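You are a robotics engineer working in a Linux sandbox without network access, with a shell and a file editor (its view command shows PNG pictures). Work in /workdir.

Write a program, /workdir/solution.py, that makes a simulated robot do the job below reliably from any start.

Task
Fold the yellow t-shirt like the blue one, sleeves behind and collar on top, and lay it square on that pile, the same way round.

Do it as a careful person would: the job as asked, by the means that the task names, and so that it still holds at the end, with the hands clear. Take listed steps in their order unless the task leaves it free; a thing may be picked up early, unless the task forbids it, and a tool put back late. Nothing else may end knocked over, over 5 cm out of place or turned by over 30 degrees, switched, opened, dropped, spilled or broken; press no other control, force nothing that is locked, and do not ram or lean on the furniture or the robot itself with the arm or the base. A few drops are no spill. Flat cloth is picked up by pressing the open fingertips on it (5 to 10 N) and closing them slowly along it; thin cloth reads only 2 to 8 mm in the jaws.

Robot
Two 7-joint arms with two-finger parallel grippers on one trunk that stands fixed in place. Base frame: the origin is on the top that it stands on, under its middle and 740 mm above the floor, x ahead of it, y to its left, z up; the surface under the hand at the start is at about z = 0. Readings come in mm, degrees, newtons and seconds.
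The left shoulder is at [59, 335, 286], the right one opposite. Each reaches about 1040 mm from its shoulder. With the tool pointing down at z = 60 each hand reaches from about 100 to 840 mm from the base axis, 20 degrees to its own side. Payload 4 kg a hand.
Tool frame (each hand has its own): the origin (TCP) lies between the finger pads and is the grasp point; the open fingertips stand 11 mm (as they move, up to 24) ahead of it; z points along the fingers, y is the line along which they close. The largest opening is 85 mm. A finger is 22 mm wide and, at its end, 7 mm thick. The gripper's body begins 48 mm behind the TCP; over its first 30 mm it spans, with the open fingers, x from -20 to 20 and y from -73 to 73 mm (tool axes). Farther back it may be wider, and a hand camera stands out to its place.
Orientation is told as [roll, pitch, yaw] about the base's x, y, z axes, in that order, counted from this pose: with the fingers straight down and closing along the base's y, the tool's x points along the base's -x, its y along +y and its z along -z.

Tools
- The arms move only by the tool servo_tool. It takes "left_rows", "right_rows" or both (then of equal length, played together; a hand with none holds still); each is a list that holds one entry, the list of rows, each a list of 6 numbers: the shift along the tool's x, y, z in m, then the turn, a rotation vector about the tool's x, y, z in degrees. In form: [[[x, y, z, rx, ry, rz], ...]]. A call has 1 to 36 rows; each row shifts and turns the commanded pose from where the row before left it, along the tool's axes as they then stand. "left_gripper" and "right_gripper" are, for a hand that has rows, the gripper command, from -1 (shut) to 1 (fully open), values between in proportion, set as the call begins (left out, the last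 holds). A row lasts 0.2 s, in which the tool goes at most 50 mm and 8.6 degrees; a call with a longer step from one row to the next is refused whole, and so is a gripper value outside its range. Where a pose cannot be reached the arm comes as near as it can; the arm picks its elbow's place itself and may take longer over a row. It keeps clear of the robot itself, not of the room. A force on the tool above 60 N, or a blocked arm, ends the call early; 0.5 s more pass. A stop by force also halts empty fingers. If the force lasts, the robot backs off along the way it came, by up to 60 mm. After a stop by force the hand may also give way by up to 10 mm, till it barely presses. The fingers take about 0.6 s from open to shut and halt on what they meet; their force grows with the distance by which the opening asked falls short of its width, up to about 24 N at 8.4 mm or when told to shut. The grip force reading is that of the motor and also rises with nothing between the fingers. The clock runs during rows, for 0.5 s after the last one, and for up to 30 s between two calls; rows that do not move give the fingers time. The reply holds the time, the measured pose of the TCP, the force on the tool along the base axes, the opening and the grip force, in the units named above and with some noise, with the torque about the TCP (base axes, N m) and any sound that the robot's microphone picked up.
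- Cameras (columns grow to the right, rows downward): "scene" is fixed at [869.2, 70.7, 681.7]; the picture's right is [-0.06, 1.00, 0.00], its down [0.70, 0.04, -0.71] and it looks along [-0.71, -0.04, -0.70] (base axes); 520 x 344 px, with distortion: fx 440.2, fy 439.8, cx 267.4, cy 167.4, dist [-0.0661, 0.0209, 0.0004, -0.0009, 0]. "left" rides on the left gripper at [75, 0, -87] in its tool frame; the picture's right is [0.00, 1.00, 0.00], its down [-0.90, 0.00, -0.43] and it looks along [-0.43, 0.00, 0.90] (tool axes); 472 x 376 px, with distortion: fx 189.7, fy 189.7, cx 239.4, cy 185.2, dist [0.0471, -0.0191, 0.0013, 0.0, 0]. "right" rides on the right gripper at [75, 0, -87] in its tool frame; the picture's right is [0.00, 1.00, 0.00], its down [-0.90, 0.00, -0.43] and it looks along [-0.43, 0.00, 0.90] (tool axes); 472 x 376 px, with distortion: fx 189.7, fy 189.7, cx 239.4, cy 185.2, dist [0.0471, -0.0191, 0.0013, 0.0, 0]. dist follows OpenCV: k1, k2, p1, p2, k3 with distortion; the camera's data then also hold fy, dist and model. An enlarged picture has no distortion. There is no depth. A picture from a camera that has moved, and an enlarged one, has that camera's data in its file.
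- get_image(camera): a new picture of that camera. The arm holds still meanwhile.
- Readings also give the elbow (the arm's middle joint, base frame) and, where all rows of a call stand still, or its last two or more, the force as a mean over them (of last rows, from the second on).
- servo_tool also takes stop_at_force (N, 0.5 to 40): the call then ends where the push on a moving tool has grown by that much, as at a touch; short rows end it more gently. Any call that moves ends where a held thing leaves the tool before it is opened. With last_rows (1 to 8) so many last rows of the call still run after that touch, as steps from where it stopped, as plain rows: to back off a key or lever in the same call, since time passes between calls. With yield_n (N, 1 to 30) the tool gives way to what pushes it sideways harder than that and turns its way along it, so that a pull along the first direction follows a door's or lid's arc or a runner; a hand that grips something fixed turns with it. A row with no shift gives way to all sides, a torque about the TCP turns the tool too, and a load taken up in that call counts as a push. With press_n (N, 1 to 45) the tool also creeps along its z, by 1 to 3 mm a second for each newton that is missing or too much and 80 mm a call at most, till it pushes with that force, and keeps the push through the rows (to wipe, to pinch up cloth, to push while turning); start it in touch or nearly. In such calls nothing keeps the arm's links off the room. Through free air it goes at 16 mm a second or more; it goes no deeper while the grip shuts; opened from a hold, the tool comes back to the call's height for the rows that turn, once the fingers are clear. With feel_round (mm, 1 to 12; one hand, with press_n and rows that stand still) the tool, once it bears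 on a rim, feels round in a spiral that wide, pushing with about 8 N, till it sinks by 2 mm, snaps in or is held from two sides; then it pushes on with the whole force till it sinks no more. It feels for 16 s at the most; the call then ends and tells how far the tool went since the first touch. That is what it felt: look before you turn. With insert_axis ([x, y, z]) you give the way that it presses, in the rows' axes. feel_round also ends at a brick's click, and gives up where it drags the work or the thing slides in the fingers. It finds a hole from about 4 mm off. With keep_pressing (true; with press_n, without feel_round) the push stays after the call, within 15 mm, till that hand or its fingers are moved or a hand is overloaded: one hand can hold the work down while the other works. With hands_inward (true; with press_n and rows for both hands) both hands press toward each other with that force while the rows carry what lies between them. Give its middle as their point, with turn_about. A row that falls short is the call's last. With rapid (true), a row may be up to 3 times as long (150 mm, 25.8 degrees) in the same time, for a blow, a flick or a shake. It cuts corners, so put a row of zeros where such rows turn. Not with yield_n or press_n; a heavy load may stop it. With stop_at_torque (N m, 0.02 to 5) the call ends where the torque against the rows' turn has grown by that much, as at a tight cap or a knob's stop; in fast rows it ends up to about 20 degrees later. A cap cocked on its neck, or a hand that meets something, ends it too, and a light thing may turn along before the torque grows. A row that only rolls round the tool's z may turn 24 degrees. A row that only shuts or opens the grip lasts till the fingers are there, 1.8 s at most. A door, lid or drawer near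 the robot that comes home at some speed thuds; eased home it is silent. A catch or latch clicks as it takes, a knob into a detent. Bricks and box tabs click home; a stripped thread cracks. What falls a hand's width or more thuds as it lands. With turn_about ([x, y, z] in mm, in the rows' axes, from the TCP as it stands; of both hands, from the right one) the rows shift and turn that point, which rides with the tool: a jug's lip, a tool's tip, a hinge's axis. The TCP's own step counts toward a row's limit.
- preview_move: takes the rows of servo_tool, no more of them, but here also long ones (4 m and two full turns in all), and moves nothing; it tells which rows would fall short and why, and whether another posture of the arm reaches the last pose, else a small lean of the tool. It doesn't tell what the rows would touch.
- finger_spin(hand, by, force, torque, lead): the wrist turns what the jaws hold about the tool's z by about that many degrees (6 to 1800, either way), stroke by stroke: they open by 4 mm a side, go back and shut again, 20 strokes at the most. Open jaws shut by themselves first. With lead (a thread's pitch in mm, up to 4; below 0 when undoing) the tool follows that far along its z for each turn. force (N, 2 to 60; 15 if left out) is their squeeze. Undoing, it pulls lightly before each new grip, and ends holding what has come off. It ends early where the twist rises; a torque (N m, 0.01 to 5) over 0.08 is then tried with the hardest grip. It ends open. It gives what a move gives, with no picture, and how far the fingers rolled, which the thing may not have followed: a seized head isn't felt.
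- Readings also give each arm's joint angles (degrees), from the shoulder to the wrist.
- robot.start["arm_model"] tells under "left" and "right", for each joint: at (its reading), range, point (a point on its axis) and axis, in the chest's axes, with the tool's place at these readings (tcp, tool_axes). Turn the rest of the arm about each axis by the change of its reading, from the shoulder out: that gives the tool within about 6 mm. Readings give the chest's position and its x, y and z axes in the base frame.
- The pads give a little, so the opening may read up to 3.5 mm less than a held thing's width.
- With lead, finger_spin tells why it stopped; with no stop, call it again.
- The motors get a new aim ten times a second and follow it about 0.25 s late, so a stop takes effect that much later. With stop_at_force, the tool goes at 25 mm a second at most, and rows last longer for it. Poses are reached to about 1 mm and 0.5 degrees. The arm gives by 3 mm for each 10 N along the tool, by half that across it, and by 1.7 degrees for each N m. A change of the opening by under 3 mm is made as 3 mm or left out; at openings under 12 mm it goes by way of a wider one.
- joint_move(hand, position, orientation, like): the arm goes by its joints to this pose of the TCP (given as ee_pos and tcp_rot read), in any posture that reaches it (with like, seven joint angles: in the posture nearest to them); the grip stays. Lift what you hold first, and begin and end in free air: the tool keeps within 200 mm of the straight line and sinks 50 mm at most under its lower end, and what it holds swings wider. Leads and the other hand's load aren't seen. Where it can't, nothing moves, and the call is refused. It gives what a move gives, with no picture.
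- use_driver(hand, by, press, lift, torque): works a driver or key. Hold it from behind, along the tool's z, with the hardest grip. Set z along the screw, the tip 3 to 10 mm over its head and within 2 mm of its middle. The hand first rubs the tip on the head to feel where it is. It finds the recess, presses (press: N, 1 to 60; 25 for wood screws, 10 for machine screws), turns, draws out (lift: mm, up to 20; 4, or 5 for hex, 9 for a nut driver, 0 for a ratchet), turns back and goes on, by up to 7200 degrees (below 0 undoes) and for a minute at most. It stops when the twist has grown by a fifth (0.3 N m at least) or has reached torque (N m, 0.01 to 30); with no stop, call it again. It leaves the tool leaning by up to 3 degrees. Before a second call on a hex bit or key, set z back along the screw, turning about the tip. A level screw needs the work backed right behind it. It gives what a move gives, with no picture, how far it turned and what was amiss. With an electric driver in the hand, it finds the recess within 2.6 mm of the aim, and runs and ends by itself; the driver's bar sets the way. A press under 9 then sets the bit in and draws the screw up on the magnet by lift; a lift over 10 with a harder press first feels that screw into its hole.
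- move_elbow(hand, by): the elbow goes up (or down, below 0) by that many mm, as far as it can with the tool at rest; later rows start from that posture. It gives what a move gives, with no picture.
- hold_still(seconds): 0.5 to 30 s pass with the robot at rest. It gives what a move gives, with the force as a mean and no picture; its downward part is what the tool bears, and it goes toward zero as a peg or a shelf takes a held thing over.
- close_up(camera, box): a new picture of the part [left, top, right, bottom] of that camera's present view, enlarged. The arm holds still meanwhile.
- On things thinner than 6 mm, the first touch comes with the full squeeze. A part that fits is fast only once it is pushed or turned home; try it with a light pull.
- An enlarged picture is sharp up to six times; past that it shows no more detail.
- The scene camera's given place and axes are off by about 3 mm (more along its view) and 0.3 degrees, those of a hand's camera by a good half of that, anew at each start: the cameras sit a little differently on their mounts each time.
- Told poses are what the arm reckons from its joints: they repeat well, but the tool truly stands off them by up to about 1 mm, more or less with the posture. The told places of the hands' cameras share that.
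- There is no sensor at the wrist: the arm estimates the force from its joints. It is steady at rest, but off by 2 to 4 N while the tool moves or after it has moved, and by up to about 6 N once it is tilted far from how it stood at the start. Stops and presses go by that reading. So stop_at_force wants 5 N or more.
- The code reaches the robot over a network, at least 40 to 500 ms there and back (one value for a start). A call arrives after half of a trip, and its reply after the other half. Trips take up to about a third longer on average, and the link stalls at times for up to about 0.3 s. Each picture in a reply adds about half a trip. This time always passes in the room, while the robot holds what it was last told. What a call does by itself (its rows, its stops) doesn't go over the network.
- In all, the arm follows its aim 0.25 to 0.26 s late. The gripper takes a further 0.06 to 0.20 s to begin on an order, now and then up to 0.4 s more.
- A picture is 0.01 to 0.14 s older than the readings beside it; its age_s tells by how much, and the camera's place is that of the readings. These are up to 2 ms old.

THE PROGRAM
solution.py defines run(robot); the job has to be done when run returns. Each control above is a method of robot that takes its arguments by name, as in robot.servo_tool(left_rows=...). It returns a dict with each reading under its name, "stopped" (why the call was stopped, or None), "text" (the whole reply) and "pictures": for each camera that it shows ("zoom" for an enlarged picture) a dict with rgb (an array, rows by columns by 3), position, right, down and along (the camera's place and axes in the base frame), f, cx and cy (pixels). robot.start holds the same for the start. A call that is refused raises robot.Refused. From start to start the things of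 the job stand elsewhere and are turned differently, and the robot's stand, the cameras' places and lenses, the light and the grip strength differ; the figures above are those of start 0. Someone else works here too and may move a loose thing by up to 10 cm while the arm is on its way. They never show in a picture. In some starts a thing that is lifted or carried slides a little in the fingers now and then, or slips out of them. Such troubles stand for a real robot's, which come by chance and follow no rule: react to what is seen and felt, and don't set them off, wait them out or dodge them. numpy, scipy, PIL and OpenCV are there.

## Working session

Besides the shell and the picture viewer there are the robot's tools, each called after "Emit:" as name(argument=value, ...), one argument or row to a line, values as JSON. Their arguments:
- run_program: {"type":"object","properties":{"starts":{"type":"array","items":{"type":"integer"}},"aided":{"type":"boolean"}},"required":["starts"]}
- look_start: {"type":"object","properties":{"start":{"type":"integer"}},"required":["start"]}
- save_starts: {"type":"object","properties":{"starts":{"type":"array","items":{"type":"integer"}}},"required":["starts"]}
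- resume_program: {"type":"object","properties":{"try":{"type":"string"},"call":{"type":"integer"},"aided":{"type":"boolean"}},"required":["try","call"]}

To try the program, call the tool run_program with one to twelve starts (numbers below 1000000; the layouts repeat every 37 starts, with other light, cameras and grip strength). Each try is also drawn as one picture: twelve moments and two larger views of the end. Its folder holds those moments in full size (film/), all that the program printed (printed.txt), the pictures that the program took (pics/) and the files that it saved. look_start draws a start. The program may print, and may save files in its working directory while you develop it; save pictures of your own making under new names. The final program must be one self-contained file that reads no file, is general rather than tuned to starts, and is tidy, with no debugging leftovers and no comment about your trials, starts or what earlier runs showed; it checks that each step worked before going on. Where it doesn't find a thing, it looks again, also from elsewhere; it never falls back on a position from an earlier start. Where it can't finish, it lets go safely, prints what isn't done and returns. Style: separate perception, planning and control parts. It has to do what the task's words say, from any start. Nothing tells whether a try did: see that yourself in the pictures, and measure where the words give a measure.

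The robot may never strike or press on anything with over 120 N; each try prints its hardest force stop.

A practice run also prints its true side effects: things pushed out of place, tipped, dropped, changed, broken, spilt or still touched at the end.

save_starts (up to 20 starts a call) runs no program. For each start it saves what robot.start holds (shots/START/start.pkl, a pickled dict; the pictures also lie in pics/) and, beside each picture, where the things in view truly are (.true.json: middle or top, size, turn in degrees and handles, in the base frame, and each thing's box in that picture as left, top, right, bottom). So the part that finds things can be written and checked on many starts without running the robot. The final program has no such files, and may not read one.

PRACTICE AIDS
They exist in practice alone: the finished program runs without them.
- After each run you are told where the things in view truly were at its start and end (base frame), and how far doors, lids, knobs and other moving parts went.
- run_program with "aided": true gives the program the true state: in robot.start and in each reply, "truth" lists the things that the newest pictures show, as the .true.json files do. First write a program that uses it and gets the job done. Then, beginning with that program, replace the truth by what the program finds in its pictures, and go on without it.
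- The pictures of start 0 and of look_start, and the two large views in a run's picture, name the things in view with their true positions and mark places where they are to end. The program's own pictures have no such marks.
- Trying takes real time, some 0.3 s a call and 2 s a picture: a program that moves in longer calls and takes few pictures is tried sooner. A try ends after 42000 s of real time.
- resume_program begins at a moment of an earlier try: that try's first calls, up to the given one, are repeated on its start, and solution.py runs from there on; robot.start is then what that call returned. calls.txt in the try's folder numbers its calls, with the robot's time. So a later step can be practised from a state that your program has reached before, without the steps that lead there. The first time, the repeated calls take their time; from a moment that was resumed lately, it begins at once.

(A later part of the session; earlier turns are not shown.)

Emit:
run_program(
  starts=[2297,2300,2301,2302,2303,2304,2311,2312,2314,2317,2319,2313],
  aided=true,
)

```text
start 2297: the program ran to its end; ended at 331 s after 114 calls; force stops 0; side effects: none; picture: runs/036_start2297/film.png
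truly, at the start (base frame, mm): yellow t-shirt middle [360.0, 15.0, 31.0], its own corners (two of the hem, then the upper outer ends) [[392.0, 18.0, 2.0], [366.0, 32.0, 1.0], [312.0, 110.0, 1.0], [357.0, -89.0, 2.0]], the middle of its top edge [313.0, -7.0, 2.0], 21% lying open; folded blue t-shirt middle [313.0, 337.0, 31.0], turned 64.0 degrees; folded red t-shirt middle [309.0, 344.0, 10.0], turned 61.0 degrees
truly, at the end (base frame, mm): yellow t-shirt middle [327.0, 324.0, 56.0], its own corners (two of the hem, then the upper outer ends) [[245.0, 330.0, 48.0], [266.0, 391.0, 48.0], [276.0, 357.0, 72.0], [265.0, 347.0, 69.0]], the middle of its top edge [217.0, 364.0, 47.0], 28% lying open; folded blue t-shirt middle [313.0, 337.0, 31.0], turned 64.0 degrees; folded red t-shirt middle [309.0, 344.0, 10.0], turned 61.0 degrees
The yellow shirt lies folded on the pile.

start 2300: the program ran to its end; ended at 259 s after 99 calls; force stops 0; side effects: none; picture: runs/036_start2300/film.png
truly, at the start (base frame, mm): yellow t-shirt middle [334.0, -18.0, 31.0], its own corners (two of the hem, then the upper outer ends) [[362.0, -2.0, 2.0], [332.0, -1.0, 1.0], [250.0, 47.0, 1.0], [376.0, -114.0, 2.0]], the middle of its top edge [301.0, -59.0, 2.0], 21% lying open; folded blue t-shirt middle [354.0, 398.0, 31.0], turned 93.0 degrees; folded red t-shirt middle [342.0, 404.0, 10.0], turned 90.0 degrees
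truly, at the end (base frame, mm): yellow t-shirt middle [365.0, 398.0, 55.0], its own corners (two of the hem, then the upper outer ends) [[293.0, 363.0, 49.0], [279.0, 430.0, 49.0], [310.0, 399.0, 66.0], [294.0, 370.0, 60.0]], the middle of its top edge [242.0, 396.0, 43.0], 28% lying open; folded blue t-shirt middle [354.0, 398.0, 31.0], turned 93.0 degrees; folded red t-shirt middle [342.0, 404.0, 10.0], turned 90.0 degrees
The yellow shirt lies folded on the pile.

start 2301: the program ran to its end; ended at 487 s after 173 calls; force stops 0; side effects: child tee is still touched; picture: runs/036_start2301/film.png
truly, at the start (base frame, mm): yellow t-shirt middle [288.0, -134.0, 31.0], its own corners (two of the hem, then the upper outer ends) [[309.0, -159.0, 2.0], [305.0, -129.0, 1.0], [336.0, -40.0, 1.0], [201.0, -194.0, 2.0]], the middle of its top edge [242.0, -109.0, 2.0], 21% lying open; folded blue t-shirt middle [518.0, 11.0, 31.0], turned 54.0 degrees; folded red t-shirt middle [509.0, 21.0, 10.0], turned 51.0 degrees
truly, at the end (base frame, mm): yellow t-shirt middle [298.0, 64.0, 18.0], its own corners (two of the hem, then the upper outer ends) [[329.0, -164.0, 2.0], [262.0, -90.0, 2.0], [375.0, 218.0, 1.0], [170.0, 147.0, 15.0]], the middle of its top edge [339.0, 224.0, 12.0], 33% lying open; folded blue t-shirt middle [518.0, 11.0, 31.0], turned 54.0 degrees; folded red t-shirt middle [509.0, 21.0, 10.0], turned 51.0 degrees; grey lap board middle [310.0, -76.0, -405.0], turned 45.0 degrees
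Beginning again: the folded shirt could not be carried to the pile
dev limit

start 2302: the program ran to its end; ended at 394 s after 147 calls; force stops 0; side effects: none; picture: runs/036_start2302/film.png
truly, at the start (base frame, mm): yellow t-shirt middle [321.0, -125.0, 31.0], its own corners (two of the hem, then the upper outer ends) [[349.0, -110.0, 2.0], [320.0, -108.0, 1.0], [239.0, -58.0, 1.0], [360.0, -223.0, 2.0]], the middle of its top edge [287.0, -165.0, 2.0], 21% lying open; folded blue t-shirt middle [318.0, 286.0, 31.0], turned 85.0 degrees
truly, at the end (base frame, mm): yellow t-shirt middle [323.0, 284.0, 55.0], its own corners (two of the hem, then the upper outer ends) [[249.0, 216.0, 43.0], [268.0, 324.0, 49.0], [249.0, 294.0, 57.0], [248.0, 273.0, 64.0]], the middle of its top edge [201.0, 304.0, 37.0], 31% lying open; folded blue t-shirt middle [318.0, 286.0, 31.0], turned 85.0 degrees; folded red t-shirt middle [308.0, 299.0, 10.0], turned 83.0 degrees
The yellow shirt lies folded on the pile.

start 2303: the program ran to its end; ended at 275 s after 100 calls; force stops 0; side effects: none; picture: runs/036_start2303/film.png
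truly, at the start (base frame, mm): yellow t-shirt middle [445.0, -13.0, 31.0], its own corners (two of the hem, then the upper outer ends) [[476.0, -3.0, 2.0], [447.0, 5.0, 1.0], [379.0, 71.0, 1.0], [464.0, -116.0, 2.0]], the middle of its top edge [403.0, -44.0, 2.0], 21% lying open; folded blue t-shirt middle [409.0, 364.0, 31.0], turned 85.0 degrees; folded red t-shirt middle [399.0, 377.0, 10.0], turned 82.0 degrees
truly, at the end (base frame, mm): yellow t-shirt middle [411.0, 370.0, 56.0], its own corners (two of the hem, then the upper outer ends) [[326.0, 315.0, 45.0], [361.0, 448.0, 52.0], [337.0, 388.0, 51.0], [359.0, 407.0, 56.0]], the middle of its top edge [290.0, 387.0, 33.0], 30% lying open; folded blue t-shirt middle [409.0, 364.0, 31.0], turned 85.0 degrees; folded red t-shirt middle [399.0, 377.0, 10.0], turned 82.0 degrees
The yellow shirt lies folded on the pile.

start 2304: the program ran to its end; ended at 311 s after 113 calls; force stops 0; side effects: none; picture: runs/036_start2304/film.png
truly, at the start (base frame, mm): yellow t-shirt middle [262.0, -13.0, 31.0], its own corners (two of the hem, then the upper outer ends) [[293.0, -24.0, 2.0], [274.0, 0.0, 1.0], [258.0, 93.0, 1.0], [216.0, -107.0, 2.0]], the middle of its top edge [210.0, -13.0, 2.0], 21% lying open; folded blue t-shirt middle [639.0, 234.0, 31.0], turned 45.0 degrees; folded red t-shirt middle [637.0, 247.0, 10.0], turned 43.0 degrees
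truly, at the end (base frame, mm): yellow t-shirt middle [645.0, 230.0, 55.0], its own corners (two of the hem, then the upper outer ends) [[558.0, 255.0, 46.0], [622.0, 321.0, 51.0], [596.0, 222.0, 58.0], [643.0, 285.0, 65.0]], the middle of its top edge [557.0, 311.0, 43.0], 28% lying open
The yellow shirt lies folded on the pile.

start 2311: the program ran to its end; ended at 281 s after 100 calls; force stops 0; side effects: none; picture: runs/036_start2311/film.png
truly, at the start (base frame, mm): yellow t-shirt middle [376.0, -13.0, 31.0], its own corners (two of the hem, then the upper outer ends) [[401.0, 8.0, 2.0], [371.0, 4.0, 1.0], [282.0, 37.0, 1.0], [434.0, -100.0, 2.0]], the middle of its top edge [350.0, -58.0, 2.0], 21% lying open; folded blue t-shirt middle [409.0, 347.0, 31.0], turned 73.0 degrees; folded red t-shirt middle [402.0, 357.0, 10.0], turned 70.0 degrees
truly, at the end (base frame, mm): yellow t-shirt middle [423.0, 339.0, 55.0], its own corners (two of the hem, then the upper outer ends) [[331.0, 338.0, 49.0], [347.0, 396.0, 49.0], [380.0, 318.0, 59.0], [372.0, 379.0, 65.0]], the middle of its top edge [306.0, 354.0, 43.0], 28% lying open; folded blue t-shirt middle [409.0, 347.0, 31.0], turned 73.0 degrees; folded red t-shirt middle [402.0, 357.0, 10.0], turned 70.0 degrees
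The yellow shirt lies folded on the pile.

start 2312: the program ran to its end; ended at 328 s after 114 calls; force stops 0; side effects: none; picture: runs/036_start2312/film.png
truly, at the start (base frame, mm): yellow t-shirt middle [383.0, -88.0, 31.0], its own corners (two of the hem, then the upper outer ends) [[414.0, -79.0, 2.0], [385.0, -71.0, 1.0], [316.0, -6.0, 1.0], [402.0, -192.0, 2.0]], the middle of its top edge [342.0, -120.0, 2.0], 20% lying open; folded blue t-shirt middle [369.0, 241.0, 31.0], turned 59.0 degrees; folded red t-shirt middle [366.0, 249.0, 10.0], turned 56.0 degrees
truly, at the end (base frame, mm): yellow t-shirt middle [379.0, 228.0, 55.0], its own corners (two of the hem, then the upper outer ends) [[299.0, 242.0, 50.0], [320.0, 298.0, 45.0], [340.0, 200.0, 58.0], [371.0, 265.0, 55.0]], the middle of its top edge [273.0, 293.0, 43.0], 29% lying open; folded blue t-shirt middle [369.0, 241.0, 31.0], turned 59.0 degrees; folded red t-shirt middle [366.0, 249.0, 10.0], turned 56.0 degrees
The yellow shirt lies folded on the pile.

start 2314: the program ran to its end; ended at 329 s after 114 calls; force stops 0; side effects: none; picture: runs/036_start2314/film.png
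truly, at the start (base frame, mm): yellow t-shirt middle [397.0, -216.0, 31.0], its own corners (two of the hem, then the upper outer ends) [[426.0, -203.0, 2.0], [397.0, -198.0, 1.0], [320.0, -142.0, 1.0], [428.0, -316.0, 2.0]], the middle of its top edge [359.0, -252.0, 2.0], 21% lying open; folded blue t-shirt middle [470.0, 229.0, 31.0], turned 81.0 degrees; folded red t-shirt middle [461.0, 244.0, 10.0], turned 79.0 degrees
truly, at the end (base frame, mm): yellow t-shirt middle [483.0, 228.0, 54.0], its own corners (two of the hem, then the upper outer ends) [[390.0, 211.0, 50.0], [404.0, 280.0, 59.0], [440.0, 195.0, 54.0], [458.0, 289.0, 60.0]], the middle of its top edge [363.0, 249.0, 43.0], 28% lying open; folded blue t-shirt middle [470.0, 229.0, 31.0], turned 81.0 degrees
The yellow shirt lies folded on the pile.

start 2317: the program ran to its end; ended at 484 s after 164 calls; force stops 0; side effects: child tee is still touched; picture: runs/036_start2317/film.png
truly, at the start (base frame, mm): yellow t-shirt middle [438.0, -13.0, 31.0], its own corners (two of the hem, then the upper outer ends) [[468.0, -1.0, 2.0], [438.0, 4.0, 1.0], [364.0, 64.0, 1.0], [465.0, -114.0, 2.0]], the middle of its top edge [399.0, -48.0, 2.0], 21% lying open; folded blue t-shirt middle [456.0, 332.0, 31.0], turned 108.0 degrees; folded red t-shirt middle [442.0, 332.0, 10.0], turned 105.0 degrees
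truly, at the end (base frame, mm): yellow t-shirt middle [470.0, -11.0, 13.0], its own corners (two of the hem, then the upper outer ends) [[559.0, -10.0, 4.0], [550.0, 49.0, 10.0], [500.0, 9.0, 20.0], [459.0, 19.0, 14.0]], the middle of its top edge [580.0, -19.0, 2.0], 23% lying open; folded blue t-shirt middle [456.0, 332.0, 31.0], turned 108.0 degrees; folded red t-shirt middle [442.0, 332.0, 10.0], turned 105.0 degrees
dev limit

start 2319: the program ran to its end; ended at 481 s after 176 calls; force stops 0; side effects: none; picture: runs/036_start2319/film.png
truly, at the start (base frame, mm): yellow t-shirt middle [317.0, 75.0, 31.0], its own corners (two of the hem, then the upper outer ends) [[346.0, 88.0, 2.0], [317.0, 93.0, 1.0], [241.0, 150.0, 1.0], [347.0, -25.0, 2.0]], the middle of its top edge [279.0, 39.0, 2.0], 21% lying open; folded blue t-shirt middle [404.0, 447.0, 31.0], turned 110.0 degrees; folded red t-shirt middle [391.0, 449.0, 10.0], turned 108.0 degrees
truly, at the end (base frame, mm): yellow t-shirt middle [356.0, 72.0, 8.0], its own corners (two of the hem, then the upper outer ends) [[505.0, -125.0, 2.0], [309.0, -161.0, 3.0], [214.0, 104.0, 2.0], [394.0, 224.0, 31.0]], the middle of its top edge [332.0, 224.0, 5.0], 75% lying open; folded blue t-shirt middle [404.0, 447.0, 31.0], turned 110.0 degrees; folded red t-shirt middle [391.0, 449.0, 10.0], turned 108.0 degrees
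Beginning again: the folded shirt is not square
dev limit

start 2313: the program ran to its end; ended at 293 s after 99 calls; force stops 0; side effects: none; picture: runs/036_start2313/film.png
truly, at the start (base frame, mm): yellow t-shirt middle [245.0, -158.0, 31.0], its own corners (two of the hem, then the upper outer ends) [[275.0, -169.0, 2.0], [257.0, -145.0, 1.0], [242.0, -52.0, 1.0], [197.0, -251.0, 2.0]], the middle of its top edge [192.0, -157.0, 2.0], 21% lying open; folded blue t-shirt middle [482.0, 48.0, 31.0], turned 74.0 degrees; folded red t-shirt middle [477.0, 61.0, 10.0], turned 72.0 degrees
truly, at the end (base frame, mm): yellow t-shirt middle [494.0, 37.0, 57.0], its own corners (two of the hem, then the upper outer ends) [[409.0, 25.0, 57.0], [415.0, 86.0, 48.0], [439.0, 4.0, 56.0], [478.0, 94.0, 65.0]], the middle of its top edge [383.0, 59.0, 43.0], 27% lying open
The yellow shirt lies folded on the pile.
```

```bash
cd /workdir && python3 dev/lays.py 036 && cp tmp/a.png tmp/b.png && python3 dev/sum.py 036; for s in 2301 2317; do echo "--- $s"; grep -A22 -m1 'FOLDED' runs/036_start$s/log.txt | grep -v ' pic ' | cut -c1-200; grep 'FOLDED' runs/036_start$s/log.txt; done
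```

```text
2297 L3 SSHsshFF flaws 0.81 0.63 0.37 | 177x219 f0.33 177x226 f0.44 (-8.9,6.2) 1.0 ['2551']
2300 L6 SHsshFF flaws 0.99 0.62 0.39 | 186x218 f0.51 185x229 f0.50 (1.4,-2.3) 0.8 ['1727']
2301 L7 SHsshFFFFPSS flaws 0.51 0.65 0.39 | 175x214 f0.41 175x214 f0.42 (-0.,-0.1) 165.1 ['2422']
2302 L8 SHHSHsshFF flaws 0.97 0.77 0.69 | 180x218 f0.39 192x231 f0.43 (-0.8,-3.) 0.0 ['2701']
2303 L9 SHsshFF flaws 0.75 0.68 0.45 | 181x231 f0.42 185x237 f0.56 (4.9,-6.) -2.7 ['1887']
2304 L10 SSHsshFF flaws 0.50 0.43 0.49 | 177x212 f0.50 183x222 f0.41 (3.7,-7.) 1.8 ['2528']
2311 L17 SHsshFF flaws 0.58 0.61 0.48 | 172x214 f0.49 180x224 f0.48 (-5.7,4.7) 2.1 ['1875']
2312 L18 SSHsshFF flaws 0.66 0.51 0.43 | 182x218 f0.33 181x230 f0.38 (-6.9,1.) 2.2 ['2252']
2313 L19 SHsshFF flaws 0.45 0.47 0.46 | 177x217 f0.56 174x220 f0.41 (-9.5,3.6) -0.8 ['2417']
2314 L20 SSHsshFF flaws 0.46 0.41 0.41 | 179x216 f0.39 179x226 f0.34 (3.6,-0.5) -2.7 ['2521']
2317 L23 SSSHHSHsshF flaws 0.52 0.60 0.58 | 167x218 f0.70 (1.6,122.5) 157.3 ['3137']
2319 L25 SHsshFFPSSHHS flaws 0.59 2.18 2.84 | 171x223 f0.55 176x235 f1.54 (-1.5,1.7) 3.8 ['2911']
--- 2301
  FOLDED (333,-282,130.0) [175. 214.] flaw 0.40 rel [ -2.3 120.2]
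== take cost 3.6 {'left': [322, -176, 3, 40, -9, -7], 'right': [221, -261, 4, -140, -13, -11]}
  CARRY [[0, -9], [0, -42]]
# 86 joint 6s t 226.7  l[330, -170, 195] F[0.2, 0.4, -1.1] w27.5 g0
# 87 joint 7s t 234.0  r[229, -255, 194] F[1.2, -0.4, 0.7] w27.5 g0
# 90 servo 12s t 240.1  l[327, -172, 69] F[1.2, 0.3, -2.0] w48.8 g0 r[226, -257, 56] F[1.5, -0.6, 0.3] w48.5 g0 row 2 (row 2: the arm would meet the other arm; short by 13.0 mm and 0.0 degrees)
# 91 servo 18s t 241.6  l[330, -170, 195] F[2.4, 1.2, -1.9] w48.8 g0 r[228, -255, 196] F[1.9, -0.3, -0.3] w48.5 g0
# 92 joint 5s t 247.0  l[466, 48, 399] F[0.0, 0.5, -1.7] w48.8 g0
# 93 joint 9s t 257.8  r[381, -519, 323] F[1.2, 0.4, 1.0] w48.5 g0
  PILE (522,9,324.8)
# 96 joint 3s t 261.9  l[380, 520, 324] F[0.4, -0.2, -1.0] w48.8 g0
# 97 joint 2s t 264.4  r[265, -293, 350] F[1.9, -0.3, 1.4] w48.5 g0
  SHIRT k07 (36074, True, 0, 0)
  FOLDED (333,-282,130.4) [175. 213.] flaw 0.45 rel [-0.2  0. ]
== take cost 3.4 {'left': [326, -181, 3, 40, -9, -7], 'right': [225, -267, 4, -140, -13, -11]}
  CARRY [[0, -9], [0, -43]]
# 100 joint 6s t 271.8  l[334, -174, 194] F[1.6, 0.7, -0.2] w48.8 g0
# 101 joint 6s t 279.2  r[233, -261, 194] F[1.9, 0.2, -0.2] w48.5 g0
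  FOLDED (333,-282,130.0) [175. 214.] flaw 0.40 rel [ -2.3 120.2]
  FOLDED (333,-282,130.4) [175. 213.] flaw 0.45 rel [-0.2  0. ]
  FOLDED (333,-282,129.9) [175. 214.] flaw 0.41 rel [ 0. -0.]
  FOLDED (333,-282,129.9) [175. 214.] flaw 0.42 rel [-0.  -0.1]
--- 2317
  FOLDED (489,-14,176.2) [167. 218.] flaw 0.70 rel [  1.6 122.5]
== take cost 2.6 {'left': [403, 47, 3, 86, -1, -12], 'right': [396, -64, 3, -94, 1, 12]}
  CARRY [[0, -39], [0, 0]]
# 158 joint 5s t 467.7  l[404, 59, 195] F[0.7, 1.1, -1.2] w28.1 g0
# 159 joint 5s t 474.3  r[395, -74, 194] F[0.6, 0.1, 0.4] w28.1 g0
# 162 servo 2s t 475.8  l[404, 51, 57] F[-1.8, -0.3, 0.8] w47.9 g0 r[396, -69, 57] F[1.0, 0.8, -0.2] w47.9 g0
# 163 servo 12s t 477.1  l[405, 52, 29] F[-1.7, 1.4, 7.0] w48.2 g1 r[396, -68, 30] F[0.1, 0.8, 6.6] w48.2 g1
# 164 servo 91s t 483.6  l[406, 52, 32] F[1.2, 0.2, 5.8] w7.9 g17 r[397, -68, 33] F[1.5, 0.9, 5.1] w7.2 g29
END real 3137 s
  FOLDED (489,-14,176.2) [167. 218.] flaw 0.70 rel [  1.6 122.5]
```

View /workdir/tmp/a.png

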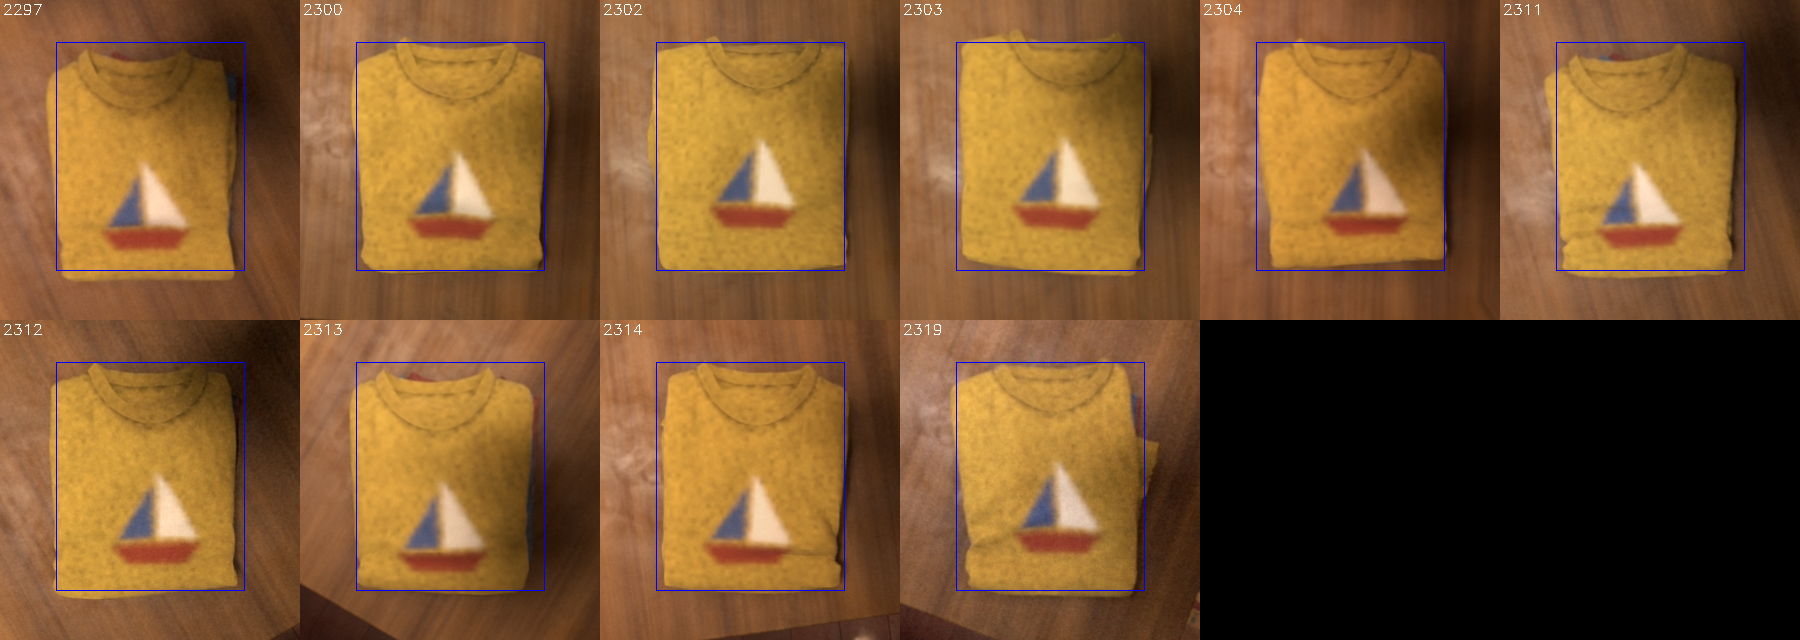

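```bash
cd /workdir && ls && wc -l src/*.py
```

```text
dev
pics
runs
shots
solution.py
src
src_bak1
src_bak2
src_bak3
src_bak4
src_bak5
start0
tmp
  106 src/00_head.py
  409 src/10_see.py
  265 src/20_arm.py
  164 src/30_moves.py
  206 src/35_choose.py
  155 src/40_arms.py
  341 src/50_job.py
 1646 total
```

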